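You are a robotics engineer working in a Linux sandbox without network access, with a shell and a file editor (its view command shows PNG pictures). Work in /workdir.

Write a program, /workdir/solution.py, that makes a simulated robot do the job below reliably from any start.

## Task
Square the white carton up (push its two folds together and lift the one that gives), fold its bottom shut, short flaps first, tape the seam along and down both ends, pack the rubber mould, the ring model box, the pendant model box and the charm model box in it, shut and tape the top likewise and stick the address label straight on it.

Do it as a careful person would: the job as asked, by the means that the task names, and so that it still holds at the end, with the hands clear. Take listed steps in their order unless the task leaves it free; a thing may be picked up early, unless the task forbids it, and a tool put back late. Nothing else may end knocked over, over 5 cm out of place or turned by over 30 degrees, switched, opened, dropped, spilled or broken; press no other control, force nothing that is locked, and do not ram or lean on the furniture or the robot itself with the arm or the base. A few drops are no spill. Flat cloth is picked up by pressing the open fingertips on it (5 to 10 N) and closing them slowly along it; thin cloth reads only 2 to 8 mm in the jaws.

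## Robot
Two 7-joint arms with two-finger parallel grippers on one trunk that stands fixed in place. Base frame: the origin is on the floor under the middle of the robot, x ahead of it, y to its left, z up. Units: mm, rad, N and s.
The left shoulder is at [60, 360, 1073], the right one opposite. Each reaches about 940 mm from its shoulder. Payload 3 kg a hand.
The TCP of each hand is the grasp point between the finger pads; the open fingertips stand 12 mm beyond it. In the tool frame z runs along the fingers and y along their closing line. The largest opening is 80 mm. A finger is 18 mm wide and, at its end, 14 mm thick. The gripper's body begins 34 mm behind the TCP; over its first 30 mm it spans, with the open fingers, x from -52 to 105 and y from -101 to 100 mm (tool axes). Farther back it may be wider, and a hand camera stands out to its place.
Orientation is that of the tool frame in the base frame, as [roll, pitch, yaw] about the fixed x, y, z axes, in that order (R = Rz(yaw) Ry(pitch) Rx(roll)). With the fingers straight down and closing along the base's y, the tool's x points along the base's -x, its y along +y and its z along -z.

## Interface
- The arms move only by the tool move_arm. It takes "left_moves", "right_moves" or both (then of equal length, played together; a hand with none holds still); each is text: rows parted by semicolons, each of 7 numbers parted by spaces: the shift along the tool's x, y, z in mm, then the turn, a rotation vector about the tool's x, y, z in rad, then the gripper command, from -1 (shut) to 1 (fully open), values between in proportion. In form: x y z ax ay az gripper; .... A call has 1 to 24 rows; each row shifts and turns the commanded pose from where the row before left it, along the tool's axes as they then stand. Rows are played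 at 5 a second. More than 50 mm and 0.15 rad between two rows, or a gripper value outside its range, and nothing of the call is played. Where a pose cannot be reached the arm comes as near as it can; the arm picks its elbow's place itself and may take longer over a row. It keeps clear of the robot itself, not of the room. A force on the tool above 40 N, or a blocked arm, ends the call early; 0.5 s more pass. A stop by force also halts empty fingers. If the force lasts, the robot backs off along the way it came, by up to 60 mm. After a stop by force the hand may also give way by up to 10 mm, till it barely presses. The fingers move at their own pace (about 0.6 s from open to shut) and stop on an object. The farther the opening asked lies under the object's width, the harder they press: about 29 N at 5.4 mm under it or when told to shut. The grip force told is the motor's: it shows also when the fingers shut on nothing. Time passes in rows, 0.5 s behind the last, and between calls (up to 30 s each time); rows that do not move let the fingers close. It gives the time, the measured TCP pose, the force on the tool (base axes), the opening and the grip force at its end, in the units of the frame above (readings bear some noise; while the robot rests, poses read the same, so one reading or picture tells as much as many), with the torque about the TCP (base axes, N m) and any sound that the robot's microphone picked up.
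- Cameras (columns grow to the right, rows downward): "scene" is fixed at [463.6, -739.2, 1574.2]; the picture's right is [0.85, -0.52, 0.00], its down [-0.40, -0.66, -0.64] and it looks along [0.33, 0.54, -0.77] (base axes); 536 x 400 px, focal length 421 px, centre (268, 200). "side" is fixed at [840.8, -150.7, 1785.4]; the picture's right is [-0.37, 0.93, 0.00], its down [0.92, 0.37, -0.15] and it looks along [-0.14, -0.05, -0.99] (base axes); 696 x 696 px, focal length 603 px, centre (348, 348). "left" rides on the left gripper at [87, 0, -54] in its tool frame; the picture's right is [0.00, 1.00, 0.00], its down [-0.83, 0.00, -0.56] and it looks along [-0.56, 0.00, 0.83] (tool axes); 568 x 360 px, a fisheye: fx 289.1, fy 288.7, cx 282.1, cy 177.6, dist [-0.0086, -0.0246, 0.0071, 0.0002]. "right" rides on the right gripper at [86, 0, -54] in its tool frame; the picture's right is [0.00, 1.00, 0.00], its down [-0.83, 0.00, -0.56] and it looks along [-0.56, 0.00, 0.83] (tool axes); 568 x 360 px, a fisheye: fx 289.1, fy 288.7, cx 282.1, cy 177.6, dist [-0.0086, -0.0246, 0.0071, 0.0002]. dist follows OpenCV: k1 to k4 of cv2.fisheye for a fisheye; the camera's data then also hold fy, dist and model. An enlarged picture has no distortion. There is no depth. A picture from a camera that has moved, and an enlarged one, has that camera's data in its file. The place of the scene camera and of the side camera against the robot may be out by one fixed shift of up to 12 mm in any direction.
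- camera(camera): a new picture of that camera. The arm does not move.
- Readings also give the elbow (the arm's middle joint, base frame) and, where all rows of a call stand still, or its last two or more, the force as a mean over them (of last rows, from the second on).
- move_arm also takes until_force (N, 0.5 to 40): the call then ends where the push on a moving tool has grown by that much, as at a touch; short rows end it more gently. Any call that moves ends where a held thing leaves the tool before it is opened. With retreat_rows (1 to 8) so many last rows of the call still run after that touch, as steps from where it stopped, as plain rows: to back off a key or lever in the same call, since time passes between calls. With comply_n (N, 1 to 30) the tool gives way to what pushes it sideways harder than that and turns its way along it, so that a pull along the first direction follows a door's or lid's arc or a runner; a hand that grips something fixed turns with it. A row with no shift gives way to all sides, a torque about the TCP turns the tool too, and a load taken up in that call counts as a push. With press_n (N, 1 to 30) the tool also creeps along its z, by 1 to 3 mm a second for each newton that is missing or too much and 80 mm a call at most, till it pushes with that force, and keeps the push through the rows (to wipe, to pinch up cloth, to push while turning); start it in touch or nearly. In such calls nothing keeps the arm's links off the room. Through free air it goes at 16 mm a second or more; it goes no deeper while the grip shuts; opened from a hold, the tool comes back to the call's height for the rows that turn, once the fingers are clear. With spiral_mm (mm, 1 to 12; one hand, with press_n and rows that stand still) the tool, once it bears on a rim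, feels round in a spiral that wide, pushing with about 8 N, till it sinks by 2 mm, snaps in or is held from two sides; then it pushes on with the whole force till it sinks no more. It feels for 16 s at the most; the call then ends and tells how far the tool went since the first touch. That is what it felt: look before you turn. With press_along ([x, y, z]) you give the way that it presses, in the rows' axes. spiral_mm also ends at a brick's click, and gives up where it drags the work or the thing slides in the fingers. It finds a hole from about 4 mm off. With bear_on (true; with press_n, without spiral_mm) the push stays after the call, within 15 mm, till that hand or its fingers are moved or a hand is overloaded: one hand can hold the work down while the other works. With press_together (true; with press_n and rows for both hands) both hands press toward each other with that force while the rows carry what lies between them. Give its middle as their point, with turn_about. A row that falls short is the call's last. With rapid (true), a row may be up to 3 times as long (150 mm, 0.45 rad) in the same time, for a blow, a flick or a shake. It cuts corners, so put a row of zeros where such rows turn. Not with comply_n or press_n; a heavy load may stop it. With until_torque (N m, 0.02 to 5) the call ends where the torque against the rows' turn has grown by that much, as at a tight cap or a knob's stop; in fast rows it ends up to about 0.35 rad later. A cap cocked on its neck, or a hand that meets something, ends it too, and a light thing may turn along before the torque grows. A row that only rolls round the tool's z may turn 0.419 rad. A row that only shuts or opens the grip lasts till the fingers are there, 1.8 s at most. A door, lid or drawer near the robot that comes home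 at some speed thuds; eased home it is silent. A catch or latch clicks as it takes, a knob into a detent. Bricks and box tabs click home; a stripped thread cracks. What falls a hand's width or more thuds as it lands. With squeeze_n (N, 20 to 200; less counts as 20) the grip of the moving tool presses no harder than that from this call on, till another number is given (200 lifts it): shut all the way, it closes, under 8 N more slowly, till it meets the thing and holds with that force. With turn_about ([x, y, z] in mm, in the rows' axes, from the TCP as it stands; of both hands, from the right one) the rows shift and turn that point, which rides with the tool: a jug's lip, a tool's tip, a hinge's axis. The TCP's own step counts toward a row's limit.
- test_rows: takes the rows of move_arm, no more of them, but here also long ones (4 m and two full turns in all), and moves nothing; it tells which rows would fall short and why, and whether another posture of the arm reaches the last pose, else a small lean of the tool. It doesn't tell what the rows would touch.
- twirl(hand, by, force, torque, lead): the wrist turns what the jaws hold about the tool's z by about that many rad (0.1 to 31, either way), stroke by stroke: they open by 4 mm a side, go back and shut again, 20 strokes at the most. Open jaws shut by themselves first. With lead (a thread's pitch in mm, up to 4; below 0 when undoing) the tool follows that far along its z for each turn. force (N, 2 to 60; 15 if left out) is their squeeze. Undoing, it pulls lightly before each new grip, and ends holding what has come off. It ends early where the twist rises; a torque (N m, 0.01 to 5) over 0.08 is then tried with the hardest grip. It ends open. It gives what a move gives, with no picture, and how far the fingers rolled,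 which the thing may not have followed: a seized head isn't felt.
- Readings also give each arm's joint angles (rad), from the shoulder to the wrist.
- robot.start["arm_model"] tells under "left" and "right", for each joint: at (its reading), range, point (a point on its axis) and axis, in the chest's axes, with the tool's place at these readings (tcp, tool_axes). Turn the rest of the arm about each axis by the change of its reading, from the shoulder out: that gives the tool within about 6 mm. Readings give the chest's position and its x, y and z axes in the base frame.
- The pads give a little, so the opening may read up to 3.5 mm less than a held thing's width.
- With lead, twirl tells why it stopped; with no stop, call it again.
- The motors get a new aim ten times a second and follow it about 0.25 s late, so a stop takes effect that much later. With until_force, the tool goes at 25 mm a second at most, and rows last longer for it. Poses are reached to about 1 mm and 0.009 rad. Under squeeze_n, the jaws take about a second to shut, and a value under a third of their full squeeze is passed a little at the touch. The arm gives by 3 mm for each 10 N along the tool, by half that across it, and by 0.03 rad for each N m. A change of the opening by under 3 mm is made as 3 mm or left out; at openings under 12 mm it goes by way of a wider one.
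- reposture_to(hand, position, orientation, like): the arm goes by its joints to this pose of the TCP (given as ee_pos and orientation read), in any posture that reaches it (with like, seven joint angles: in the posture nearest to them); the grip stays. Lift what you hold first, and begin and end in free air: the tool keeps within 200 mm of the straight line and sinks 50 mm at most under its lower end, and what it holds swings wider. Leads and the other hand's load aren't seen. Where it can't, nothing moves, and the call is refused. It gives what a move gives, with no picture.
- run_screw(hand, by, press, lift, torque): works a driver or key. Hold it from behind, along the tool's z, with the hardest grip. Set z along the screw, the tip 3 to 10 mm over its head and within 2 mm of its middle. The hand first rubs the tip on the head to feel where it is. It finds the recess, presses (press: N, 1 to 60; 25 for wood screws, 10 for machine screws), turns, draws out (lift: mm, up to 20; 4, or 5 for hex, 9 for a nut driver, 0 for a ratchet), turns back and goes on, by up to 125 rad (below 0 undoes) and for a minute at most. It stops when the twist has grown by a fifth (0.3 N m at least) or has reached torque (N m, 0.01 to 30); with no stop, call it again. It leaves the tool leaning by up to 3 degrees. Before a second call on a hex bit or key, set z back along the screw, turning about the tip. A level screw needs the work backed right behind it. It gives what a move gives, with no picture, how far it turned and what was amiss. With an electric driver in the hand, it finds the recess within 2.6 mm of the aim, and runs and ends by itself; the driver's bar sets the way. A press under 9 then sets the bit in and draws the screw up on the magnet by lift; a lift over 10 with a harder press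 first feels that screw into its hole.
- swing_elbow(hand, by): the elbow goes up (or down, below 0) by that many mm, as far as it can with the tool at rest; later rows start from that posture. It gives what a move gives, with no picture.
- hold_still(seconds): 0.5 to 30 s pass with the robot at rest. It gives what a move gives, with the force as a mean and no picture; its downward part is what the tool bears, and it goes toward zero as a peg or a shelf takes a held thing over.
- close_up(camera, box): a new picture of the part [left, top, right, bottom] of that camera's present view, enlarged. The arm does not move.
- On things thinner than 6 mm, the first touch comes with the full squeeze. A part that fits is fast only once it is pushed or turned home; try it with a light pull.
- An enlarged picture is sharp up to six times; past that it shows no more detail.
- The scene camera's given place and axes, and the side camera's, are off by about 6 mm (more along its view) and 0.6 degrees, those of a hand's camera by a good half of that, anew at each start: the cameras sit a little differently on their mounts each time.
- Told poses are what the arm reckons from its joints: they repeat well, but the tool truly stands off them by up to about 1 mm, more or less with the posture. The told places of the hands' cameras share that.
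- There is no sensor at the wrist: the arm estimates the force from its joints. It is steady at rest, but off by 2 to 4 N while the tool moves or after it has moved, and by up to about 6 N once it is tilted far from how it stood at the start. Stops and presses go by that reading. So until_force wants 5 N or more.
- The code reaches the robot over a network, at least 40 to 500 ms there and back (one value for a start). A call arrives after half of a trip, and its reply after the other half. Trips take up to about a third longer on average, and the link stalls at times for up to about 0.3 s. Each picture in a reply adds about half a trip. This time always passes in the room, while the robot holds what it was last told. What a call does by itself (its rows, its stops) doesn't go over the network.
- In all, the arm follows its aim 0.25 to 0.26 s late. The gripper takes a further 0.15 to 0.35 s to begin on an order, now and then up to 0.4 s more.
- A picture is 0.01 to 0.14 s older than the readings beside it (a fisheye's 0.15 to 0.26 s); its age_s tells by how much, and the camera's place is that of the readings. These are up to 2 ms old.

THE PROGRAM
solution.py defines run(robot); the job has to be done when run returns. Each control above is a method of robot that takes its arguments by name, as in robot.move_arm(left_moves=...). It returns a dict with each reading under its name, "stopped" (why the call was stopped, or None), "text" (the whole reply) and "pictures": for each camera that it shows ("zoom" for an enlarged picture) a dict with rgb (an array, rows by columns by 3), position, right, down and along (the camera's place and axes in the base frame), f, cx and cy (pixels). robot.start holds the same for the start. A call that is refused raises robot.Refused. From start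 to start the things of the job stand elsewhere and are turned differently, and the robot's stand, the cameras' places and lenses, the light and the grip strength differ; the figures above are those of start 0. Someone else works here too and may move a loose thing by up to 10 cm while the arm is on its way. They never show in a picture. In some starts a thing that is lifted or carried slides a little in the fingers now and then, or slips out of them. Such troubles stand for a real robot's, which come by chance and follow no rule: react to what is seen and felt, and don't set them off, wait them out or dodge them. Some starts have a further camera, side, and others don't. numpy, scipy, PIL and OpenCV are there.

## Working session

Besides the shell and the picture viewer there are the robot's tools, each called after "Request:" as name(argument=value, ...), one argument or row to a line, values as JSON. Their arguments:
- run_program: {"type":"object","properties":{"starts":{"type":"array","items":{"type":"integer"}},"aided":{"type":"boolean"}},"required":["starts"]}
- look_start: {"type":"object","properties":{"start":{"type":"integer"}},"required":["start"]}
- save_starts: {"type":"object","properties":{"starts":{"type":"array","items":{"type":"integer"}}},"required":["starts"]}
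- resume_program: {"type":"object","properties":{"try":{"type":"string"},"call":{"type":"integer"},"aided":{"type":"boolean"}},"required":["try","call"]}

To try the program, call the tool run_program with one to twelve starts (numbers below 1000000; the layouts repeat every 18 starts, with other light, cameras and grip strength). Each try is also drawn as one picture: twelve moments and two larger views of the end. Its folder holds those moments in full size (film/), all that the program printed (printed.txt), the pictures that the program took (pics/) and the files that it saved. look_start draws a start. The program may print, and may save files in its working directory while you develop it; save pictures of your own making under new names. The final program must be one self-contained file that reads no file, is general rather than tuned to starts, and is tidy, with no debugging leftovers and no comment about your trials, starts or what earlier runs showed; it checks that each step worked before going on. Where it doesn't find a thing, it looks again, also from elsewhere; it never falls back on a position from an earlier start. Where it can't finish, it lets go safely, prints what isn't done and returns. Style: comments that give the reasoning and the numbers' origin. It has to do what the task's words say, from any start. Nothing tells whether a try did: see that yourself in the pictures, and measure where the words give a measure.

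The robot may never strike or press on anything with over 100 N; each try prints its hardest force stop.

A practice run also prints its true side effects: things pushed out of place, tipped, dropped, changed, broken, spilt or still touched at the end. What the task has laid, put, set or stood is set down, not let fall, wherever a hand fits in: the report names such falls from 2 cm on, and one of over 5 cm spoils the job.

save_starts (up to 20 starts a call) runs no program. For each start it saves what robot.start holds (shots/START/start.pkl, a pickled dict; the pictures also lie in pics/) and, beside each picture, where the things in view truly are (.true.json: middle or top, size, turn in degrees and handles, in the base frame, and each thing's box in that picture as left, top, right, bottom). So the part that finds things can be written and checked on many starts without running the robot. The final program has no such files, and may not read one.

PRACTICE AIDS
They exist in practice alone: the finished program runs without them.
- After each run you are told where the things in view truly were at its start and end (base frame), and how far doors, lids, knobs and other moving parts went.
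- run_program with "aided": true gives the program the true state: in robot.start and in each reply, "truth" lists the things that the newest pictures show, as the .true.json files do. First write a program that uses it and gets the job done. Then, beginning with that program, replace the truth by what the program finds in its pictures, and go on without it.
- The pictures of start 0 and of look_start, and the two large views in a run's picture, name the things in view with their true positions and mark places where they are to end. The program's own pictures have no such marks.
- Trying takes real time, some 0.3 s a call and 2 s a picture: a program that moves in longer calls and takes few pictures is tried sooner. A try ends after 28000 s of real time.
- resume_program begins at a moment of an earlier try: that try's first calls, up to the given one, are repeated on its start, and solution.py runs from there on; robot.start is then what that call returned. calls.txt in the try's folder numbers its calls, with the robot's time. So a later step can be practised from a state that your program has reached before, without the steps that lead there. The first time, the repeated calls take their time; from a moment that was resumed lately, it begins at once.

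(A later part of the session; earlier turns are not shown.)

Request:
run_program(
  starts=[169,170,171,172,173,174,175,176],
  aided=false,
)

```text
start 169: the program ran to its end; ended at 914 s after 540 calls; force stops 0; side effects: none; picture: runs/127_start169/film.png
truly, at the start (base frame, mm): white carton middle [744.0, -301.0, 742.0], turned -127.0 degrees; rubber mould middle [749.0, -81.0, 750.0], turned -107.0 degrees; white carton inside top [710.0, -275.0, 818.0], turned -127.0 degrees; ring model box middle [775.0, 106.0, 758.0], turned -19.0 degrees; pendant model box middle [630.0, -89.0, 755.0], turned 5.0 degrees; charm model box middle [788.0, 16.0, 755.0], turned 92.0 degrees; address label middle [896.0, -77.0, 815.0], turned -109.0 degrees; white carton back bottom flap middle [584.0, -367.0, 751.0], turned to 0.0 degrees (shut 90.0, open 0.0); white carton right bottom flap middle [569.0, -394.0, 744.0], turned to -0.0 degrees (shut 90.0, open 0.0); white carton back wall middle [653.0, -420.0, 751.0], turned to 178.0 degrees (shut 90.0, open 0.0); white carton right wall middle [634.0, -444.0, 744.0], turned to 2.0 degrees (shut 90.0, open 0.0); white carton front bottom flap middle [675.0, -248.0, 742.0], turned to 0.0 degrees (shut 90.0, open 0.0); white carton left bottom flap middle [696.0, -227.0, 748.0], turned to 0.0 degrees (shut 90.0, open 0.0)
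truly, at the end (base frame, mm): white carton middle [744.0, -301.0, 742.0], turned -127.0 degrees; rubber mould middle [649.0, -101.0, 770.0], turned -48.0 degrees; white carton inside top [710.0, -275.0, 818.0], turned -127.0 degrees; ring model box middle [775.0, 106.0, 758.0], turned -19.0 degrees; pendant model box middle [596.0, -93.0, 755.0], turned -18.0 degrees; charm model box middle [788.0, 16.0, 755.0], turned 92.0 degrees; address label middle [896.0, -77.0, 815.0], turned -109.0 degrees
truly, parts that move: white carton back bottom flap turns from 90 (shut) to 0 (open) degrees: 0 at the start, 0 to 0 on the way, 0 at the end; white carton right bottom flap turns from 90 (shut) to 0 (open) degrees: -0 at the start, -0 to -0 on the way, -0 at the end; white carton back wall turns from 90 (shut) to 0 (open) degrees: 178 at the start, 178 to 178 on the way, 178 at the end; white carton right wall turns from 90 (shut) to 0 (open) degrees: 2 at the start, 2 to 2 on the way, 2 at the end; white carton front bottom flap turns from 90 (shut) to 0 (open) degrees: 0 at the start, 0 to 0 on the way, 0 at the end; white carton left bottom flap turns from 90 (shut) to 0 (open) degrees: 0 at the start, 0 to 0 on the way, 0 at the end; white carton left wall turns from 90 (shut) to 0 (open) degrees: 2 at the start, 2 to 2 on the way, 2 at the end; white carton left top flap turns from 90 (shut) to 0 (open) degrees: 0 at the start, 0 to 0 on the way, 0 at the end
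Trouble: stopped in row 6 (left hand): the held thing left the tool; the commanded pose is now the measured one
Trouble: stopped in row 5 (left hand): the held thing left the tool; the commanded pose is now the measured one
Trouble: the rubber mould does not stay in one place
Trouble: the rubber mould does not stay in one place
Trouble: the rubber mould does not stay in one place
Trouble: the rubber mould does not stay in one place
Trouble: the rubber mould does not stay in one place
Trouble: the rubber mould does not stay in one place
Not done: square the carton up; stand the carton bottom up; fold the bottom shut; tape the bottom; turn the carton over; pack the rubber mould; pack the ring model box; pack the pendant model box; pack the charm model box; fold the top shut; tape the top; stick the label on; put the tape gun back

start 170: the program ran to its end; ended at 1733 s after 1035 calls; force stops 0; side effects: none; picture: runs/127_start170/film.png
truly, at the start (base frame, mm): white carton middle [574.0, -265.0, 742.0], turned -105.0 degrees; rubber mould middle [511.0, -21.0, 750.0], turned -22.0 degrees; white carton inside top [533.0, -254.0, 818.0], turned -105.0 degrees; ring model box middle [541.0, 145.0, 758.0], turned -176.0 degrees; pendant model box middle [446.0, 103.0, 755.0], turned -177.0 degrees; charm model box middle [692.0, 110.0, 755.0], turned 31.0 degrees; address label middle [702.0, -19.0, 815.0], turned -111.0 degrees; white carton back bottom flap middle [451.0, -387.0, 751.0], turned to 0.0 degrees (shut 90.0, open 0.0); white carton front bottom flap middle [490.0, -242.0, 742.0], turned to 0.0 degrees (shut 90.0, open 0.0); white carton left bottom flap middle [502.0, -214.0, 748.0], turned to 0.0 degrees (shut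 90.0, open 0.0); white carton back wall middle [535.0, -410.0, 751.0], turned to 178.0 degrees (shut 90.0, open 0.0); white carton left wall middle [582.0, -236.0, 748.0], turned to 2.0 degrees (shut 90.0, open 0.0); white carton right bottom flap middle [447.0, -417.0, 744.0], turned to -0.0 degrees (shut 90.0, open 0.0); white carton right wall middle [527.0, -439.0, 744.0], turned to 2.0 degrees (shut 90.0, open 0.0); label feeder middle [726.0, -29.0, 777.0], turned -111.0 degrees; white carton back top flap middle [618.0, -432.0, 751.0], turned to 0.0 degrees (shut 90.0, open 0.0)
truly, at the end (base frame, mm): white carton middle [606.0, -315.0, 790.0], turned 168.0 degrees; rubber mould middle [631.0, -201.0, 754.0], turned -12.0 degrees; white carton inside top [622.0, -240.0, 748.0], turned 168.0 degrees; ring model box middle [609.0, -281.0, 762.0], turned 168.0 degrees; pendant model box middle [627.0, -207.0, 779.0], turned -101.0 degrees; charm model box middle [612.0, -280.0, 795.0], turned 78.0 degrees; address label middle [628.0, -207.0, 840.0], turned -102.0 degrees
truly, parts that move: white carton back bottom flap turns from 90 (shut) to 0 (open) degrees: 0 at the start, -1.5 to 90.3 on the way, 90 at the end; white carton front bottom flap turns from 90 (shut) to 0 (open) degrees: 0 at the start, -1.5 to 90.3 on the way, 90 at the end; white carton left bottom flap turns from 90 (shut) to 0 (open) degrees: 0 at the start, 0 to 109.7 on the way, 89.7 at the end; white carton back wall turns from 90 (shut) to 0 (open) degrees: 178 at the start, 81.3 to 178 on the way, 91.1 at the end; white carton left wall turns from 90 (shut) to 0 (open) degrees: 2 at the start, 2 to 98.7 on the way, 88.9 at the end; white carton right bottom flap turns from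 90 (shut) to 0 (open) degrees: -0 at the start, -0 to 106.8 on the way, 89.7 at the end; white carton right wall turns from 90 (shut) to 0 (open) degrees: 2 at the start, 2 to 98.7 on the way, 88.9 at the end; white carton back top flap turns from 90 (shut) to 0 (open) degrees: 0 at the start, -1.5 to 90.3 on the way, 90.2 at the end
Trouble: stopped in row 6 (left hand): the held thing left the tool; the commanded pose is now the measured one
Done.

start 171: the program ran to its end; ended at 1881 s after 998 calls; force stops 0; side effects: none; picture: runs/127_start171/film.png
truly, at the start (base frame, mm): white carton middle [493.0, -248.0, 742.0], turned -88.0 degrees; rubber mould middle [432.0, -77.0, 750.0], turned 109.0 degrees; white carton inside top [451.0, -249.0, 818.0], turned -88.0 degrees; ring model box middle [503.0, 37.0, 758.0], turned -71.0 degrees; pendant model box middle [442.0, 172.0, 755.0], turned -127.0 degrees; charm model box middle [628.0, 43.0, 755.0], turned -95.0 degrees; address label middle [681.0, -118.0, 815.0], turned -117.0 degrees; white carton back wall middle [497.0, -398.0, 751.0], turned to 178.0 degrees (shut 90.0, open 0.0); white carton back top flap middle [584.0, -395.0, 751.0], turned to 0.0 degrees (shut 90.0, open 0.0); white carton back bottom flap middle [411.0, -401.0, 751.0], turned to 0.0 degrees (shut 90.0, open 0.0); white carton front top flap middle [579.0, -245.0, 742.0], turned to 0.0 degrees (shut 90.0, open 0.0); white carton left top flap middle [574.0, -215.0, 748.0], turned to 0.0 degrees (shut 90.0, open 0.0); white carton left wall middle [492.0, -218.0, 748.0], turned to 2.0 degrees (shut 90.0, open 0.0); white carton front bottom flap middle [406.0, -251.0, 742.0], turned to 0.0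 degrees (shut 90.0, open 0.0); white carton left bottom flap middle [409.0, -221.0, 748.0], turned to 0.0 degrees (shut 90.0, open 0.0); label feeder middle [704.0, -130.0, 777.0], turned -117.0 degrees
truly, at the end (base frame, mm): white carton middle [495.0, -315.0, 790.0], turned -179.0 degrees; rubber mould middle [493.0, -188.0, 758.0], turned -88.0 degrees; white carton inside top [494.0, -238.0, 748.0], turned -179.0 degrees; pendant model box middle [492.0, -205.0, 783.0], turned 92.0 degrees; charm model box middle [493.0, -277.0, 795.0], turned 91.0 degrees; address label middle [488.0, -206.0, 840.0], turned -90.0 degrees
truly, parts that move: white carton back wall turns from 90 (shut) to 0 (open) degrees: 178 at the start, 79.7 to 178 on the way, 90.9 at the end; white carton back top flap turns from 90 (shut) to 0 (open) degrees: 0 at the start, -1.5 to 90.3 on the way, 90.2 at the end; white carton back bottom flap turns from 90 (shut) to 0 (open) degrees: 0 at the start, -1.5 to 90.3 on the way, 90 at the end; white carton front top flap turns from 90 (shut) to 0 (open) degrees: 0 at the start, -1.5 to 90.3 on the way, 90.2 at the end; white carton left top flap turns from 90 (shut) to 0 (open) degrees: 0 at the start, -0.6 to 106.6 on the way, 89.9 at the end; white carton left wall turns from 90 (shut) to 0 (open) degrees: 2 at the start, 2 to 100.3 on the way, 89.1 at the end; white carton front bottom flap turns from 90 (shut) to 0 (open) degrees: 0 at the start, -1.5 to 90.3 on the way, 90 at the end; white carton left bottom flap turns from 90 (shut) to 0 (open) degrees: 0 at the start, 0 to 109.6 on the way, 89.7 at the end
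Done.

start 172: the program ran to its end; ended at 562 s after 383 calls; force stops 0; side effects: none; picture: runs/127_start172/film.png
truly, at the start (base frame, mm): white carton middle [652.0, -208.0, 742.0], turned -97.0 degrees; rubber mould middle [643.0, 147.0, 750.0], turned 69.0 degrees; white carton inside top [610.0, -204.0, 818.0], turned -97.0 degrees; ring model box middle [468.0, -209.0, 758.0], turned 70.0 degrees; pendant model box middle [528.0, 21.0, 755.0], turned -179.0 degrees; charm model box middle [401.0, -49.0, 755.0], turned 125.0 degrees; address label middle [665.0, -14.0, 815.0], turned -71.0 degrees; white carton back bottom flap middle [548.0, -347.0, 751.0], turned to 0.0 degrees (shut 90.0, open 0.0); white carton back wall middle [634.0, -357.0, 751.0], turned to 178.0 degrees (shut 90.0, open 0.0); white carton front bottom flap middle [566.0, -198.0, 742.0], turned to 0.0 degrees (shut 90.0, open 0.0); white carton back top flap middle [720.0, -367.0, 751.0], turned to 0.0 degrees (shut 90.0, open 0.0); label feeder middle [690.0, -6.0, 777.0], turned -71.0 degrees; white carton left bottom flap middle [573.0, -169.0, 748.0], turned to 0.0 degrees (shut 90.0, open 0.0); red tape gun middle [607.0, -624.0, 769.0], turned 20.0 degrees; white carton left wall middle [655.0, -178.0, 748.0], turned to 2.0 degrees (shut 90.0, open 0.0); white carton front top flap middle [737.0, -218.0, 742.0], turned to 0.0 degrees (shut 90.0, open 0.0)
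truly, at the end (base frame, mm): white carton middle [491.0, -348.0, 742.0], turned -113.0 degrees; rubber mould middle [643.0, 147.0, 750.0], turned 69.0 degrees; white carton inside top [453.0, -331.0, 818.0], turned -113.0 degrees; ring model box middle [441.0, 252.0, 758.0], turned 72.0 degrees; pendant model box middle [528.0, 21.0, 755.0], turned -179.0 degrees; charm model box middle [401.0, -49.0, 755.0], turned 125.0 degrees; address label middle [665.0, -14.0, 815.0], turned -71.0 degrees; white carton back wall middle [452.0, -441.0, 857.0], turned to 132.3 degrees (shut 90.0, open 0.0); white carton back top flap middle [531.0, -475.0, 857.0], turned to 0.0 degrees (shut 90.0, open 0.0); white carton back bottom flap middle [372.0, -407.0, 857.0], turned to 0.0 degrees (shut 90.0, open 0.0); white carton right wall middle [430.0, -492.0, 798.0], turned to 47.7 degrees (shut 90.0, open 0.0); white carton right top flap middle [506.0, -524.0, 798.0], turned to -0.0 degrees (shut 90.0, open 0.0); white carton right bottom flap middle [354.0, -460.0, 798.0], turned to -0.0 degrees (shut 90.0, open 0.0)
truly, parts that move: white carton back bottom flap turns from 90 (shut) to 0 (open) degrees: 0 at the start, 0 to 0 on the way, 0 at the end; white carton back wall turns from 90 (shut) to 0 (open) degrees: 178 at the start, 82.3 to 178 on the way, 132.3 at the end; white carton front bottom flap turns from 90 (shut) to 0 (open) degrees: 0 at the start, 0 to 0 on the way, 0 at the end; white carton back top flap turns from 90 (shut) to 0 (open) degrees: 0 at the start, 0 to 0 on the way, 0 at the end; white carton left bottom flap turns from 90 (shut) to 0 (open) degrees: 0 at the start, 0 to 0 on the way, 0 at the end; white carton left wall turns from 90 (shut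) to 0 (open) degrees: 2 at the start, 2 to 97.7 on the way, 47.7 at the end; white carton front top flap turns from 90 (shut) to 0 (open) degrees: 0 at the start, 0 to 0 on the way, 0 at the end; white carton left top flap turns from 90 (shut) to 0 (open) degrees: 0 at the start, 0 to 0 on the way, 0 at the end
Trouble: the left arm cannot reach its work
Trouble: the carton does not stay square
Trouble: the carton does not stay square
Trouble: the carton does not stay square
Trouble: the carton does not stay square
Trouble: the carton does not stay square
Trouble: the carton does not stay square
Trouble: the carton does not stay square
Not done: square the carton up; stand the carton bottom up; fold the bottom shut; tape the bottom; turn the carton over; pack the rubber mould; pack the ring model box; pack the pendant model box; pack the charm model box; fold the top shut; tape the top; stick the label on; put the tape gun back

start 173: the program ran to its end; ended at 1887 s after 1048 calls; force stops 0; side effects: none; picture: runs/127_start173/film.png
truly, at the start (base frame, mm): white carton middle [552.0, -180.0, 742.0], turned -96.0 degrees; rubber mould middle [607.0, -11.0, 750.0], turned 109.0 degrees; white carton inside top [510.0, -176.0, 818.0], turned -96.0 degrees; ring model box middle [544.0, 78.0, 758.0], turned -142.0 degrees; pendant model box middle [510.0, 238.0, 755.0], turned -22.0 degrees; charm model box middle [652.0, 116.0, 755.0], turned -1.0 degrees; address label middle [777.0, 49.0, 815.0], turned -83.0 degrees; white carton back top flap middle [622.0, -338.0, 751.0], turned to 0.0 degrees (shut 90.0, open 0.0); white carton back wall middle [536.0, -329.0, 751.0], turned to 178.0 degrees (shut 90.0, open 0.0); white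 carton right top flap middle [615.0, -368.0, 744.0], turned to -0.0 degrees (shut 90.0, open 0.0); white carton right wall middle [533.0, -359.0, 744.0], turned to 2.0 degrees (shut 90.0, open 0.0); white carton front top flap middle [638.0, -189.0, 742.0], turned to 0.0 degrees (shut 90.0, open 0.0); white carton back bottom flap middle [450.0, -320.0, 751.0], turned to 0.0 degrees (shut 90.0, open 0.0); white carton left top flap middle [637.0, -159.0, 748.0], turned to 0.0 degrees (shut 90.0, open 0.0); white carton right bottom flap middle [451.0, -351.0, 744.0], turned to -0.0 degrees (shut 90.0, open 0.0); white carton left wall middle [555.0, -150.0, 748.0], turned to 2.0 degrees (shut 90.0, open 0.0)
truly, at the end (base frame, mm): white carton middle [632.0, -237.0, 790.0], turned 121.0 degrees; rubber mould middle [734.0, -180.0, 754.0], turned -60.0 degrees; white carton inside top [698.0, -198.0, 748.0], turned 121.0 degrees; ring model box middle [658.0, -218.0, 762.0], turned 32.0 degrees; pendant model box middle [727.0, -181.0, 779.0], turned -148.0 degrees; charm model box middle [662.0, -216.0, 795.0], turned -149.0 degrees; address label middle [730.0, -185.0, 840.0], turned -149.0 degrees
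truly, parts that move: white carton back top flap turns from 90 (shut) to 0 (open) degrees: 0 at the start, -1.5 to 90.3 on the way, 90.1 at the end; white carton back wall turns from 90 (shut) to 0 (open) degrees: 178 at the start, 82.2 to 178 on the way, 91 at the end; white carton right top flap turns from 90 (shut) to 0 (open) degrees: -0 at the start, -0.5 to 108.2 on the way, 89.8 at the end; white carton right wall turns from 90 (shut) to 0 (open) degrees: 2 at the start, 2 to 97.8 on the way, 89 at the end; white carton front top flap turns from 90 (shut) to 0 (open) degrees: 0 at the start, -1.5 to 90.3 on the way, 90.1 at the end; white carton back bottom flap turns from 90 (shut) to 0 (open) degrees: 0 at the start, -1.5 to 90.3 on the way, 90 at the end; white carton left top flap turns from 90 (shut) to 0 (open) degrees: 0 at the start, -0.6 to 106.4 on the way, 89.8 at the end; white carton right bottom flap turns from 90 (shut) to 0 (open) degrees: -0 at the start, -0 to 106.4 on the way, 89.7 at the end
Trouble: stopped in row 6 (left hand): the held thing left the tool; the commanded pose is now the measured one
Trouble: stopped in row 6 (right hand): the held thing left the tool; the commanded pose is now the measured one
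Done.

start 174: the program ran to its end; ended at 1563 s after 927 calls; force stops 0; side effects: none; picture: runs/127_start174/film.png
truly, at the start (base frame, mm): white carton middle [692.0, -215.0, 742.0], turned -100.0 degrees; rubber mould middle [679.0, 213.0, 750.0], turned -100.0 degrees; white carton inside top [651.0, -208.0, 818.0], turned -100.0 degrees; ring model box middle [583.0, 108.0, 758.0], turned -157.0 degrees; pendant model box middle [572.0, 256.0, 755.0], turned 173.0 degrees; charm model box middle [625.0, -21.0, 755.0], turned -6.0 degrees; address label middle [688.0, 95.0, 815.0], turned -96.0 degrees; white carton back bottom flap middle [581.0, -348.0, 751.0], turned to 0.0 degrees (shut 90.0, open 0.0); white carton right bottom flap middle [580.0, -378.0, 744.0], turned to -0.0 degrees (shut 90.0, open 0.0); white carton front bottom flap middle [607.0, -201.0, 742.0], turned to 0.0 degrees (shut 90.0, open 0.0); white carton left bottom flap middle [616.0, -172.0, 748.0], turned to 0.0 degrees (shut 90.0, open 0.0); white carton back wall middle [666.0, -363.0, 751.0], turned to 178.0 degrees (shut 90.0, open 0.0); white carton right wall middle [661.0, -393.0, 744.0], turned to 2.0 degrees (shut 90.0, open 0.0); white carton left wall middle [698.0, -186.0, 748.0], turned to 2.0 degrees (shut 90.0, open 0.0); label feeder middle [714.0, 93.0, 777.0], turned -96.0 degrees; white carton back top flap middle [751.0, -378.0, 751.0], turned to 0.0 degrees (shut 90.0, open 0.0)
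truly, at the end (base frame, mm): white carton middle [609.0, -334.0, 790.0], turned 168.0 degrees; rubber mould middle [635.0, -220.0, 754.0], turned -13.0 degrees; white carton inside top [625.0, -259.0, 748.0], turned 168.0 degrees; ring model box middle [611.0, -301.0, 762.0], turned 78.0 degrees; pendant model box middle [634.0, -215.0, 779.0], turned 169.0 degrees; charm model box middle [615.0, -295.0, 795.0], turned 78.0 degrees; address label middle [630.0, -231.0, 840.0], turned -102.0 degrees
truly, parts that move: white carton back bottom flap turns from 90 (shut) to 0 (open) degrees: 0 at the start, -1.5 to 90.3 on the way, 90 at the end; white carton right bottom flap turns from 90 (shut) to 0 (open) degrees: -0 at the start, -0 to 108.6 on the way, 89.7 at the end; white carton front bottom flap turns from 90 (shut) to 0 (open) degrees: 0 at the start, -1.5 to 90.3 on the way, 90 at the end; white carton left bottom flap turns from 90 (shut) to 0 (open) degrees: 0 at the start, 0 to 107.5 on the way, 89.7 at the end; white carton back wall turns from 90 (shut) to 0 (open) degrees: 178 at the start, 79.3 to 178 on the way, 91.1 at the end; white carton right wall turns from 90 (shut) to 0 (open) degrees: 2 at the start, 2 to 100.7 on the way, 88.9 at the end; white carton left wall turns from 90 (shut) to 0 (open) degrees: 2 at the start, 2 to 100.7 on the way, 88.9 at the end; white carton back top flap turns from 90 (shut) to 0 (open) degrees: 0 at the start, -1.2 to 90.3 on the way, 90.1 at the end
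Done.

start 175: the program ran to its end; ended at 1762 s after 916 calls; force stops 0; side effects: none; picture: runs/127_start175/film.png
truly, at the start (base frame, mm): white carton middle [541.0, -111.0, 742.0], turned -96.0 degrees; rubber mould middle [510.0, 80.0, 750.0], turned 19.0 degrees; white carton inside top [500.0, -107.0, 818.0], turned -96.0 degrees; ring model box middle [417.0, 76.0, 758.0], turned 2.0 degrees; pendant model box middle [506.0, 281.0, 755.0], turned 59.0 degrees; charm model box middle [623.0, 258.0, 755.0], turned -105.0 degrees; address label middle [719.0, 113.0, 815.0], turned -61.0 degrees; white carton back wall middle [526.0, -261.0, 751.0], turned to 178.0 degrees (shut 90.0, open 0.0); white carton back bottom flap middle [440.0, -252.0, 751.0], turned to 0.0 degrees (shut 90.0, open 0.0); label feeder middle [741.0, 125.0, 777.0], turned -61.0 degrees; white carton back top flap middle [612.0, -269.0, 751.0], turned to 0.0 degrees (shut 90.0, open 0.0); white carton front bottom flap middle [456.0, -103.0, 742.0], turned to 0.0 degrees (shut 90.0, open 0.0); white carton left wall middle [544.0, -81.0, 748.0], turned to 2.0 degrees (shut 90.0, open 0.0); white carton left bottom flap middle [462.0, -73.0, 748.0], turned to 0.0 degrees (shut 90.0, open 0.0); white carton front top flap middle [627.0, -120.0, 742.0], turned to 0.0 degrees (shut 90.0, open 0.0); white carton left top flap middle [626.0, -90.0, 748.0], turned to 0.0 degrees (shut 90.0, open 0.0)
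truly, at the end (base frame, mm): white carton middle [533.0, -30.0, 902.0], turned -174.0 degrees; rubber mould middle [535.0, -37.0, 778.0], turned -174.0 degrees; white carton inside top [535.0, -53.0, 818.0], turned -174.0 degrees; ring model box middle [461.0, 133.0, 758.0], turned -87.0 degrees; pendant model box middle [506.0, 281.0, 755.0], turned 59.0 degrees; charm model box middle [623.0, 258.0, 755.0], turned -105.0 degrees; address label middle [719.0, 113.0, 815.0], turned -61.0 degrees; white carton front top flap middle [523.0, 53.0, 923.0], turned to -1.2 degrees (shut 90.0, open 0.0)
truly, parts that move: white carton back wall turns from 90 (shut) to 0 (open) degrees: 178 at the start, 81.2 to 178 on the way, 91.2 at the end; white carton back bottom flap turns from 90 (shut) to 0 (open) degrees: 0 at the start, -1.5 to 90.3 on the way, 90.1 at the end; white carton back top flap turns from 90 (shut) to 0 (open) degrees: 0 at the start, -1.6 to 1.9 on the way, -0.7 at the end; white carton front bottom flap turns from 90 (shut) to 0 (open) degrees: 0 at the start, -1.9 to 90.3 on the way, 90.1 at the end; white carton left wall turns from 90 (shut) to 0 (open) degrees: 2 at the start, 2 to 98.8 on the way, 88.8 at the end; white carton left bottom flap turns from 90 (shut) to 0 (open) degrees: 0 at the start, 0 to 108.7 on the way, 89.8 at the end; white carton front top flap turns from 90 (shut) to 0 (open) degrees: 0 at the start, -1.4 to 5.5 on the way, -1.2 at the end; white carton left top flap turns from 90 (shut) to 0 (open) degrees: 0 at the start, 0 to 0 on the way, 0 at the end
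Trouble: the ring model box could not be picked up
Trouble: the carton was not found
Trouble: the carton was not found
Trouble: the carton was not found
Trouble: the carton was not found
Trouble: the carton was not found
Trouble: the carton was not found
Trouble: the carton was not found
Not done: pack the ring model box; pack the pendant model box; pack the charm model box; fold the top shut; tape the top; stick the label on; put the tape gun back

start 176: the program ran to its end; ended at 1605 s after 948 calls; force stops 0; side effects: none; picture: runs/127_start176/film.png
truly, at the start (base frame, mm): white carton middle [534.0, -145.0, 742.0], turned -23.0 degrees; rubber mould middle [559.0, 93.0, 750.0], turned 115.0 degrees; white carton inside top [518.0, -184.0, 818.0], turned -23.0 degrees; ring model box middle [446.0, 104.0, 758.0], turned 145.0 degrees; pendant model box middle [629.0, 267.0, 755.0], turned -126.0 degrees; charm model box middle [509.0, 232.0, 755.0], turned 178.0 degrees; address label middle [728.0, 74.0, 815.0], turned -103.0 degrees; white carton back bottom flap middle [638.0, -284.0, 751.0], turned to 0.0 degrees (shut 90.0, open 0.0); white carton right bottom flap middle [667.0, -292.0, 744.0], turned to -0.0 degrees (shut 90.0, open 0.0); white carton front bottom flap middle [500.0, -225.0, 742.0], turned to 0.0 degrees (shut 90.0, open 0.0); white carton back wall middle [672.0, -205.0, 751.0], turned to 178.0 degrees (shut 90.0, open 0.0); white carton left bottom flap middle [474.0, -209.0, 748.0], turned to 0.0 degrees (shut 90.0, open 0.0); white carton left wall middle [507.0, -133.0, 748.0], turned to 2.0 degrees (shut 90.0, open 0.0); white carton back top flap middle [706.0, -125.0, 751.0], turned to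 0.0 degrees (shut 90.0, open 0.0); label feeder middle [754.0, 69.0, 777.0], turned -103.0 degrees; white carton left top flap middle [539.0, -58.0, 748.0], turned to 0.0 degrees (shut 90.0, open 0.0)
truly, at the end (base frame, mm): white carton middle [591.0, -216.0, 790.0], turned -180.0 degrees; rubber mould middle [590.0, -100.0, 754.0], turned 0.0 degrees; white carton inside top [591.0, -139.0, 748.0], turned -180.0 degrees; ring model box middle [590.0, -181.0, 762.0], turned 1.0 degrees; pendant model box middle [588.0, -106.0, 779.0], turned 90.0 degrees; charm model box middle [589.0, -177.0, 795.0], turned 90.0 degrees; address label middle [586.0, -105.0, 840.0], turned -89.0 degrees
truly, parts that move: white carton back bottom flap turns from 90 (shut) to 0 (open) degrees: 0 at the start, -1.5 to 90.3 on the way, 90 at the end; white carton right bottom flap turns from 90 (shut) to 0 (open) degrees: -0 at the start, -0 to 106.4 on the way, 89.7 at the end; white carton front bottom flap turns from 90 (shut) to 0 (open) degrees: 0 at the start, -1.8 to 90.3 on the way, 90 at the end; white carton back wall turns from 90 (shut) to 0 (open) degrees: 178 at the start, 81.9 to 178 on the way, 91.1 at the end; white carton left bottom flap turns from 90 (shut) to 0 (open) degrees: 0 at the start, 0 to 108.8 on the way, 89.7 at the end; white carton left wall turns from 90 (shut) to 0 (open) degrees: 2 at the start, 2 to 98.1 on the way, 88.9 at the end; white carton back top flap turns from 90 (shut) to 0 (open) degrees: 0 at the start, -1.4 to 90.3 on the way, 90.2 at the end; white carton left top flap turns from 90 (shut) to 0 (open) degrees: 0 at the start, -1.5 to 107.2 on the way, 89.9 at the end
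Done.
```

```bash
cd /workdir; md5sum solution.py; cat dev/lsp.sh; head -c 600 runs/127_start172/calls.txt; wc -l runs/127_start{169,172,175}/calls.txt
```

```text
91106d688866642d1f850202b543e4a0  solution.py
#!/bin/bash
# lsp.sh RUN_startN a b : picture numbers between a and b
ls /workdir/runs/$1/pics/*.png | xargs -n1 basename | sort -n | awk -F_ -v a=$2 -v b=$3 '$1>a && $1<b' | sed 's/.png//; s/_left/l/; s/_right/r/' | tr '\n' ' '; echo
1 2.2 s reposture_to
2 3.7 s move_arm
3 4.9 s reposture_to
4 5.7 s move_arm
5 5.8 s camera
6 7.6 s reposture_to
7 9.4 s reposture_to
8 10.2 s move_arm
9 10.2 s camera
10 11.9 s reposture_to
11 13.6 s reposture_to
12 14.3 s move_arm
13 14.4 s camera
14 16.1 s reposture_to
15 17.7 s reposture_to
16 19.4 s reposture_to
17 20.1 s move_arm
18 20.2 s camera
19 21.9 s reposture_to
20 23.5 s reposture_to
21 24.3 s move_arm
22 26.6 s reposture_to
23 27.4 s move_arm
24 27.5 s camera
25 30.1 s reposture_to
26 31.8 s reposture_to
27 32.5 s move_arm
28 32.6 s camera
29 34.2 s reposture_to
30 35.9 s repostu  540 runs/127_start169/calls.txt
  383 runs/127_start172/calls.txt
  916 runs/127_start175/calls.txt
 1839 total
```

View /workdir/runs/127_start175/film.png

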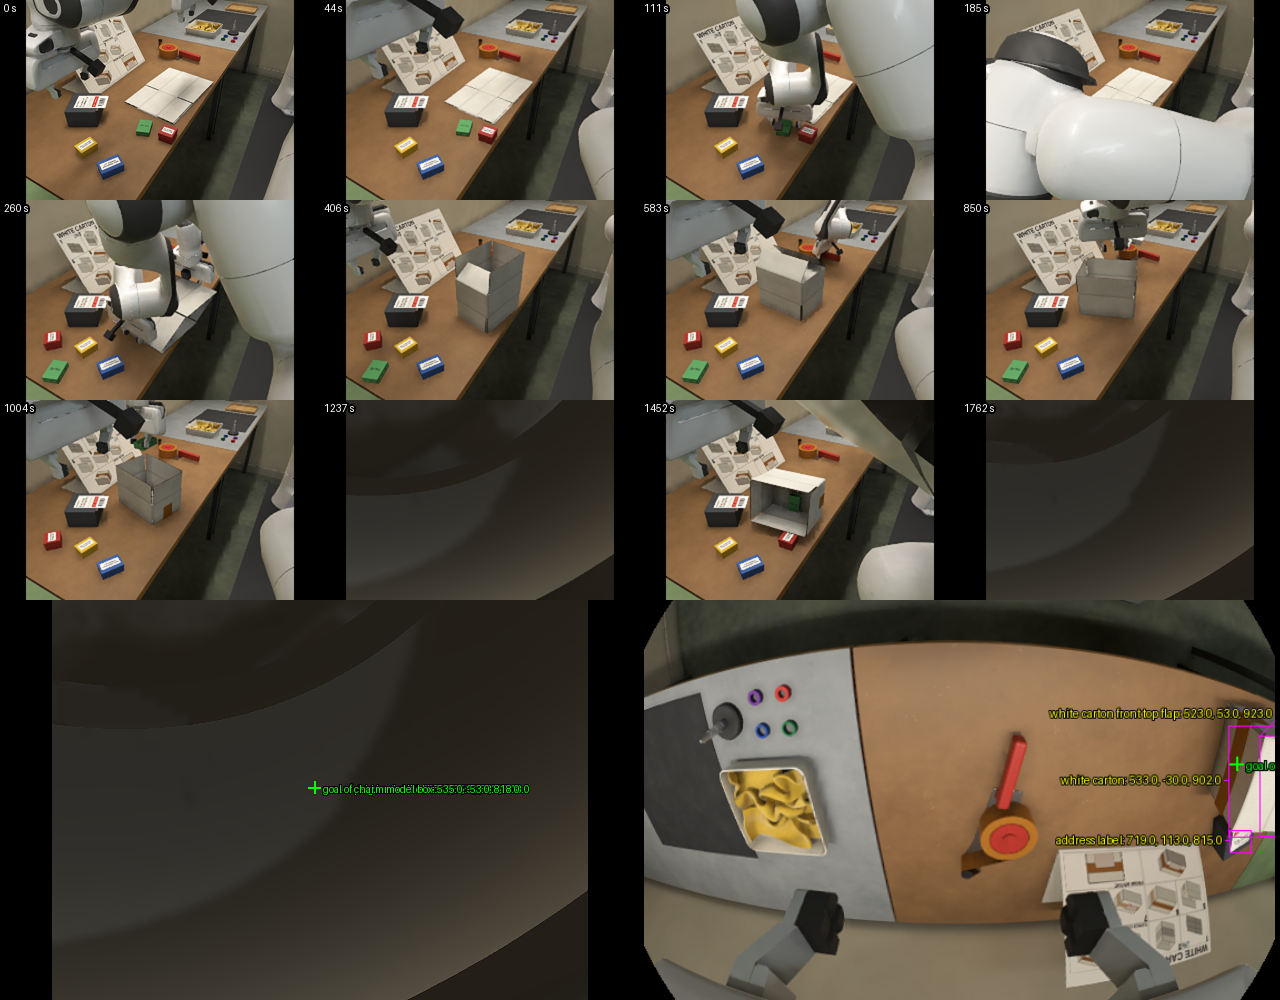

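```bash
cd /workdir && cat src/b_arm.py
```

```text
# ---------------------------------------------------------------- the arms

# The gripper as balls in its tool frame, from its stated outline: palm, the palm's corners,
# the block on its back, camera, guiding grip, wrist, and the fingers half open.
HAND_BALLS = np.array(
    [(0, y, -68, 32) for y in (-70, -35, 0, 35, 70)]
    + [(0, y, z, 19) for y in (-86, 86) for z in (-51, -88)]
    + [(-36, 0, -58, 24), (92, 0, -63, 21), (-42, 42, -135, 25)]
    + [(0, 0, z, 48) for z in (-125, -165, -205, -250)]
    + [(0, y, z, 10) for y in (-35, 35) for z in (2, -20)], float)
OPEN_HAND = np.vstack([HAND_BALLS[:-4], [(0, y * k, z, 10) for y, z in ((46, 4), (54, -20)) for k in (-1, 1)]])


def room_for(poses):
    """What a hand and its wrist take up at some poses, with a margin, as boxes."""
    return [pose @ boxes((-85, 85, -85, 85, -340, -40))[0] for pose in poses]


class Arm:
    """Kinematics of one arm, for many postures at once.

    The robot follows rows with the least joint motion, so a path is only as good as the
    posture it starts in. This model plays paths through in advance to choose that posture.
    """

    def __init__(self, start, hand):
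        model = start["arm_model"][hand]
        chest = Pose(start["chest position"], np.array(start["chest axes"]).T)
        self.zero = np.array(model["at"])
        self.low, self.high = np.array(model["range"]).T
        self.points = chest @ np.array(model["point"])
        self.axes = unit(np.array(model["axis"]) @ chest.R.T)
        self.cross = np.array([np.cross(np.eye(3), axis) for axis in self.axes])
        tool_axes = Rotation.from_matrix(np.array(model["tool_axes"]).T).as_matrix()
        self.tool = chest @ Pose(model["tcp"], tool_axes)
        self.shoulder = self.points[1]
        self.side = np.sign(self.shoulder[1])
        self.refused = []       # postures that the robot would not take

    def forward(self, q):
        """Tool place and axes, joint points and joint axes for postures q (n, 7)."""
        R, shift = np.tile(np.eye(3), (len(q), 1, 1)), np.zeros((len(q), 3))
        points, joint_axes = np.empty((2, len(q), 7, 3))
        for i, cross in enumerate(self.cross):
            points[:, i], joint_axes[:, i] = R @ self.points[i] + shift, R @ self.axes[i]
            a = (q[:, i] - self.zero[i])[:, None, None]
            R = R @ (np.eye(3) + np.sin(a) * cross + (1 - np.cos(a)) * (cross @ cross))
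            shift = points[:, i] - R @ self.points[i]
        return R @ self.tool.p + shift, R @ self.tool.R, points, joint_axes

    def follow(self, q, p, R, steps, stops=True):
        """Moves postures to tool poses by damped least squares; gives them with their ease.

        Ease is the least room, in rad or the like, before anything limits the arm.
        With stops, a joint halts 0.1 rad short of its end and the others take over.
        """
        free = np.ones(q.shape, bool)
        for _ in range(steps):
            at, turned, points, joint_axes = self.forward(q)
            # Metres and rad, with a rad of the tool counted as 0.3 m.
            error = np.hstack([(p - at) / 1000, 0.3 * rotvec(R @ turned.transpose(0, 2, 1))])
            J = np.dstack([np.cross(joint_axes, at[:, None] - points) / 1000, 0.3 * joint_axes])
            J *= free[:, :, None]
            square = J.transpose(0, 2, 1) @ J + 1e-5 * np.eye(6)
            change = (J @ np.linalg.solve(square, error[:, :, None]))[:, :, 0]
            q = q + change * 0.4 / np.maximum(np.abs(change).max(1, keepdims=True), 0.4)
            if stops:
                free &= (q > self.low + 0.1) & (q < self.high - 0.1)
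                q = np.clip(q, self.low + 0.1, self.high - 0.1)
        elbow = points[:, 3] - self.shoulder
        housing = points[:, 5] - 80 * self.side * joint_axes[:, 5] - self.shoulder
        room = np.column_stack([
            np.minimum(q - self.low, self.high - q),
            np.maximum(q[:, 3] - 0.47, 0) ** 2 - 0.01,            # reach to spare, in 100 mm
            8 * np.sqrt(np.linalg.eigvalsh(square)[:, 0]) - 0.1,  # singular postures
            (elbow[:, 2] + 170) / 300,                            # elbow near the table
            (elbow[:, 1] * self.side + 240) / 300,                # elbow near the other arm
            (norm(housing) - 215) / 60,                           # wrist near the shoulder
            np.where(norm(error) > 0.003, -1, 1), *[norm(q - each) - 0.3 for each in self.refused]])
        return q, room.min(1)

    def balls(self, q, load=None):
        """Hand, load, wrist housing, forearm and upper arm as balls, for postures q.

        The housing reaches 125 mm along the sixth joint's axis, toward the other arm.
        """
        p, R, points, joint_axes = self.forward(q)
        held = HAND_BALLS if load is None else np.vstack([HAND_BALLS, load])
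        housing = points[:, 5:6] - self.side * joint_axes[:, 5:6] * vec(-20, 30, 80)[:, None]
        links = np.hstack([np.linspace(points[:, 5], points[:, 3], 6, axis=1)[:, 1:],
                           np.linspace(points[:, 2], points[:, 1], 4, axis=1)])
        return np.hstack([carried(p, R, held), np.insert(housing, 3, 49, axis=2), np.insert(links, 3, 60, axis=2)])

    def play(self, q, p, R, blocks, work):
        """Plays paths (one for each posture) through; gives the least ease along each.

        A gap of 50 mm between forearm and room counts as much as a rad at a joint.
        work is a further obstacle, given in the frame of each path's start.
        """
        ease = np.full(len(q), 1.0)
        for i in range(p.shape[1]):
            q, now = self.follow(q, p[:, i], R[:, i], 4)
            forearm = self.balls(q)[:, -12:-4]
            gap = clearance(forearm, blocks)
            forearm[..., :3] = (forearm[..., :3] - p[:, :1]) @ R[:, 0]
            gap = np.minimum(gap, clearance(forearm, work))
            ease = np.minimum(ease, np.minimum(now, gap / 50))
        return ease

    def postures(self, paths, blocks, tries, like=None, work=()):
        """For each of several equally long paths, the best starting posture and its ease."""
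        seeds = np.random.default_rng(0).uniform(
            [-1.5, -0.8, -1.5, 1, -2.5, 0, -3.4], [1.5, 1.4, 1.5, 2.8, 2.5, 3, 1.9], (tries, 7))
        if like is not None:
            seeds[0] = like
        p = np.repeat([[pose.p for pose in path] for path in paths], tries, axis=0)
        R = np.repeat([[pose.R for pose in path] for path in paths], tries, axis=0)
        q = self.follow(np.tile(seeds, (len(paths), 1)), p[:, 0], R[:, 0], 18, False)[0]
        middle = (self.low + self.high) / 2
        q, ease = self.follow(middle + wrap(q - middle, 2 * np.pi), p[:, 0], R[:, 0], 4)
        fit = ease > 0
        if fit.any():
            ease[fit] = self.play(q[fit], p[fit], R[fit], blocks, work)
        # Past 0.45 more ease buys nothing, so the shorter way there decides.
        score = ease if like is None else np.minimum(ease, 0.45) - 0.02 * norm(q - like)
        best = score.reshape(-1, tries).argmax(1) + tries * np.arange(len(paths))
        return q[best], ease[best]


class Rig:
    """The two arms, commanded by poses in the base frame."""

    def __init__(self, robot):
        self.robot = robot
        self.arms = {hand: Arm(robot.start, hand) for hand in HANDS}
        # The plate that the arms stand on, and their columns up to the shoulders.
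        self.trunk = np.vstack([boxes((-300, 100, -400, 400, -900, -333), (-75, 75, -75, 75, -333, 0)) + arm.shoulder
                                for arm in self.arms.values()])
        self.reading = robot.start
        # Rows count from the commanded pose, which under load is not the measured one.
        self.aim = {hand: self.pose(hand) for hand in HANDS}
        self.jaws = {hand: self.opening(hand) for hand in HANDS}
        self.load = {hand: None for hand in HANDS}
        self.room = {}
        self.sounds = []

    def pose(self, hand):
        R = Rotation.from_euler("xyz", self.reading[hand + "_orientation"]).as_matrix()
        return Pose(self.reading[hand + "_ee_pos"], R)

    def force(self, hand):
        return vec(*self.reading[hand + "_force"])

    def opening(self, hand):
        return self.reading[hand + "_opening"]

    def joints(self, hand):
        return vec(*self.reading[hand + "_joint angles"])

    def obstacles(self, *ignored):
        return [box for name, shape in self.room.items() if name not in ignored for box in shape]

    def note(self, reading):
        self.reading = reading
        if reading.get("heard"):
            self.sounds.append(str(reading["heard"]))

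    def heard(self, sound):
        return any(sound in each for each in self.sounds)

    def row(self, hand, pose):
        change = self.aim[hand].inverse() @ pose
        self.aim[hand] = pose
        numbers = [*change.p, *rotvec(change.R), np.clip(self.jaws[hand] / 40 - 1, -1, 1)]
        return " ".join("%.4f" % number for number in numbers)

    def move(self, paths, step=40, angle=0.14, rest=0, **options):
        """Plays each hand's list of poses, together, at so many mm and rad a row.

        Tells whether a touch that was asked for (until_force) ended it.
        """
        fine = subdivide([[self.aim[hand]] + path for hand, path in paths.items()], step, angle)
        fine = [path[1:] + path[-1:] * rest for path in fine]
        for first in range(0, len(fine[0]), 24):
            rows = {hand + "_moves": ";".join(self.row(hand, pose) for pose in path[first:first + 24])
                    for hand, path in zip(paths, fine)}
            self.note(self.robot.move_arm(**rows, **options))
            stop = self.reading["stopped"]
            short = [hand for hand in paths if hand + " hand out of" in self.reading["text"]]
            # A stop leaves both hands at their measured poses.
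            for hand in (HANDS if stop else short):
                self.aim[hand] = self.pose(hand)
            if stop and "until_force" in options:
                return True
            if stop or short:
                raise Trouble(stop or "the %s arm did not reach its pose" % short[0])
        return False

    def go(self, hand, path, **options):
        return self.move({hand: path if isinstance(path, list) else [path]}, **options)

    def shift(self, hand, by, **options):
        return self.go(hand, self.aim[hand] + by, **options)

    def touch(self, hand, by, force=6):
        """Moves by at most so much, until the hand meets something; gives where it did."""
        if not self.shift(hand, by, step=2, until_force=force):
            raise Trouble("the %s hand did not feel what it went for" % hand)
        return self.pose(hand)

    def bear(self, hand, force, along=-Z, most=20):
        """Presses on, by so many mm at most, till the push has grown by about that force; gives the shift.

        The arm gives 0.35 mm or more for each newton, so these steps don't overshoot.
        """
        start, idle = self.aim[hand].p, self.force(hand)
        while norm(self.aim[hand].p - start) < most:
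            missing = force + (self.force(hand) - idle) @ along
            if missing < 0.2 * force:
                return self.aim[hand].p - start
            self.shift(hand, 0.35 * missing * along, step=2.5)
        raise Trouble("the %s hand found nothing to bear on" % hand)

    def grip(self, hand, opening, **options):
        """Jaws that snap onto a hard thing may jolt the arm into a stop, so they get a second go."""
        if opening != self.jaws[hand]:
            self.jaws[hand], pose = opening, self.aim[hand]
            try:
                self.go(hand, pose, **options)
            except Trouble:
                self.go(hand, pose, **options)

    def other_arm(self, hand):
        other = OTHER[hand]
        return self.arms[other].balls(self.joints(other)[None], self.load[other])

    def gaps(self, hand, q):
        """For postures q, the least room to spare; the robot wants 50 mm between its arms."""
        mine, theirs = self.arms[hand].balls(q, self.load[hand]), self.other_arm(hand)

        def between(a, b):
            a, b = a[:, :, None], b[:, None]
            return (norm(a[..., :3] - b[..., :3]) - a[..., 3] - b[..., 3]).min((1, 2))

        return np.min([clearance(mine, self.obstacles()), between(mine, theirs) - 50,
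                       between(mine[:, :-12], mine[:, -4:]) - 20, clearance(mine[:, :-12], self.trunk)], axis=0)

    def routes(self, hand, goal):
        """Joint paths to a posture, straight or by way of one other, best first."""
        arm, here = self.arms[hand], self.joints(hand)
        wanted = min(50, self.gaps(hand, np.array([here, goal])).min() - 5)
        spread = np.linspace(0, 0.9, 120)[:, None] * np.random.default_rng(0).normal(size=(120, 7))
        vias = np.clip((here + goal) / 2 + spread, arm.low + 0.1, arm.high - 0.1)
        ways = np.hstack([np.linspace(here, vias, 16, axis=1), np.linspace(vias, goal, 16, axis=1)])
        found = []
        for i in range(len(ways)) if self.load[hand] is None else np.argsort(self.hazard(hand, ways)):
            gap, route = self.gaps(hand, ways[i]).min(), [here, vias[i], goal] if i else [here, goal]
            if gap >= wanted and vias[i, 3] > 0.7:
                yield route
            found.append((gap, route))
        gap, route = max(found, key=lambda each: each[0])
        if gap > min(15, wanted):
            yield route

    def hazard(self, hand, ways):
        """A load is best carried low, over the bench and not far: each way's length times the drop below it."""
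        p, R = self.arms[hand].forward(ways.reshape(-1, 7))[:2]
        middle = (p + R @ self.load[hand][:, :3].mean(0)).reshape(len(ways), -1, 3)
        bench = self.room["bench"][0]
        drop = middle[..., 2] - bench[:, 2].max() * (middle[..., 0] > bench[:, 0].min() + 40)
        return (norm(np.diff(middle, axis=1)) * drop[:, 1:]).sum(1)

    def travel(self, hand, *paths, beside=()):
        """Goes through free air to the start of a path, in the posture that suits the path.

        Of several paths, the earlier the better, it takes one that comes easy; gives that path.
        The posture leaves room for the other hand at the poses beside.
        """
        here = self.joints(hand)
        q, ease = self.arms[hand].postures(subdivide(paths, 25, 0.08), self.obstacles() + room_for(beside),
                                           max(24, 96 // len(paths)), here)
        ease = np.minimum(ease, self.gaps(hand, q) / 100)
        if ease.max() <= 0:
            raise Trouble("the %s arm cannot reach its work" % hand)
        score = np.minimum(ease, 0.3) - 0.02 * norm(q - here) - np.linspace(0, 0.2, len(paths))
        best = np.where(ease > 0, score, -np.inf).argmax()
        self.assume(hand, q[best])
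        self.go(hand, paths[best][0])
        return paths[best]

    def assume(self, hand, goal):
        for _ in range(4):
            for route in self.routes(hand, goal):
                # The robot plans long joint moves by itself, in wide swings; hops of at most
                # 0.8 rad go straight, so they stay on the route that was checked.
                hops = [q for a, b in zip(route, route[1:])
                        for q in np.linspace(a, b, int(np.abs(b - a).max() / 0.8) + 2)[1:]]
                done = 0
                while done < len(hops) and self.hop(hand, hops[done]):
                    done += 1
                if done == len(hops):
                    return
                if done:
                    break
        self.arms[hand].refused.append(goal)
        raise Trouble("the %s arm found no free way" % hand)

    def hop(self, hand, q):
        p, R = self.arms[hand].forward(q[None])[:2]
        try:
            self.note(self.robot.reposture_to(
                hand=hand, position=p[0].tolist(), like=q.tolist(),
                orientation=Rotation.from_matrix(R[0]).as_euler("xyz").tolist()))
        except self.robot.Refused:
            return False
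        self.aim[hand] = self.pose(hand)
        if self.reading["stopped"]:
            raise Trouble(self.reading["stopped"])
        return True

    def park(self, hand):
        """Takes a hand up and aside, out of the other's way and view."""
        aside = Pose(vec(420, self.arms[hand].side * 500 - 120, 1180), lean(X, 0))
        if norm(self.aim[hand].p - aside.p) > 10:
            self.travel(hand, [aside])
```

```bash
cd /workdir && awk '$2>1000 && $2<1260' runs/127_start175/calls.txt | awk '{printf "%s:%s:%s ", $1,$2,substr($4,1,4)}'; echo; dev/lsp.sh 127_start175 520 720
```

```text
515:1000.9:move 516:1001.2:came 517:1003.7:repo 518:1005.9:repo 519:1006.9:move 520:1008.0:move 521:1013.6:move 522:1015.6:move 523:1018.3:move 524:1019.5:move 525:1023.6:move 526:1025.7:repo 527:1027.7:repo 528:1029.6:repo 529:1030.6:move 530:1030.9:came 531:1036.0:repo 532:1037.9:repo 533:1039.7:move 534:1042.3:repo 535:1044.3:repo 536:1045.3:move 537:1045.6:came 538:1047.9:move 539:1050.1:move 540:1052.3:move 541:1054.4:move 542:1059.5:repo 543:1061.1:repo 544:1062.1:move 545:1063.4:move 546:1068.6:move 547:1069.8:move 548:1071.1:move 549:1072.8:move 550:1073.0:came 551:1074.7:move 552:1076.4:repo 553:1078.2:repo 554:1079.1:move 555:1081.2:repo 556:1083.3:repo 557:1085.3:repo 558:1088.1:repo 559:1089.9:move 560:1090.2:came 561:1092.4:move 562:1094.3:move 563:1095.9:move 564:1097.3:repo 565:1098.3:move 566:1098.6:came 567:1102.2:move 568:1104.2:move 569:1105.8:move 570:1107.2:repo 571:1108.1:move 572:1108.4:came 573:1112.0:move 574:1114.0:move 575:1115.6:move 576:1117.1:repo 577:1118.1:move 578:1118.4:came 579:1121.9:move 580:1123.8:move 581:1125.4:move 582:1128.2:hold 583:1130.6:move 584:1132.7:repo 585:1134.7:repo 586:1136.7:repo 587:1138.8:repo 588:1140.8:repo 589:1141.8:move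 590:1142.1:came 591:1147.3:repo 592:1149.2:repo 593:1150.2:move 594:1150.5:came 595:1155.2:repo 596:1156.8:repo 597:1157.8:move 598:1158.1:came 599:1160.3:repo 600:1162.2:repo 601:1163.2:move 602:1163.5:came 603:1165.5:repo 604:1167.3:repo 605:1169.2:repo 606:1170.2:move 607:1170.4:came 608:1172.7:repo 609:1174.7:repo 610:1175.7:move 611:1176.1:came 612:1185.0:repo 613:1186.9:repo 614:1187.9:move 615:1189.4:repo 616:1190.4:move 617:1190.7:came 618:1192.9:repo 619:1194.9:repo 620:1195.9:move 621:1196.2:came 622:1198.0:repo 623:1199.7:repo 624:1200.7:move 625:1201.0:came 626:1203.3:repo 627:1205.4:repo 628:1206.4:move 629:1206.7:came 630:1216.9:hold 631:1218.9:repo 632:1221.0:repo 633:1222.0:move 634:1224.6:repo 635:1226.5:repo 636:1228.2:move 637:1228.6:came 638:1234.0:repo 639:1236.0:repo 640:1237.0:move 641:1237.3:came 642:1242.2:repo 643:1244.0:repo 644:1245.0:move 645:1245.2:came 646:1247.4:repo 647:1249.4:repo 648:1250.4:move 649:1250.7:came 650:1252.8:repo 651:1254.6:repo 652:1256.3:repo 653:1257.3:move 654:1257.6:came 655:1259.8:repo 
524r 532l 546l 557r 567r 582r 589l 603l 613r 619r 625r 632r 644r 648r 652r 656r 661r 666r 672l 676l 680l 684l 692r 697r 701r 705r 710r 714r 
```

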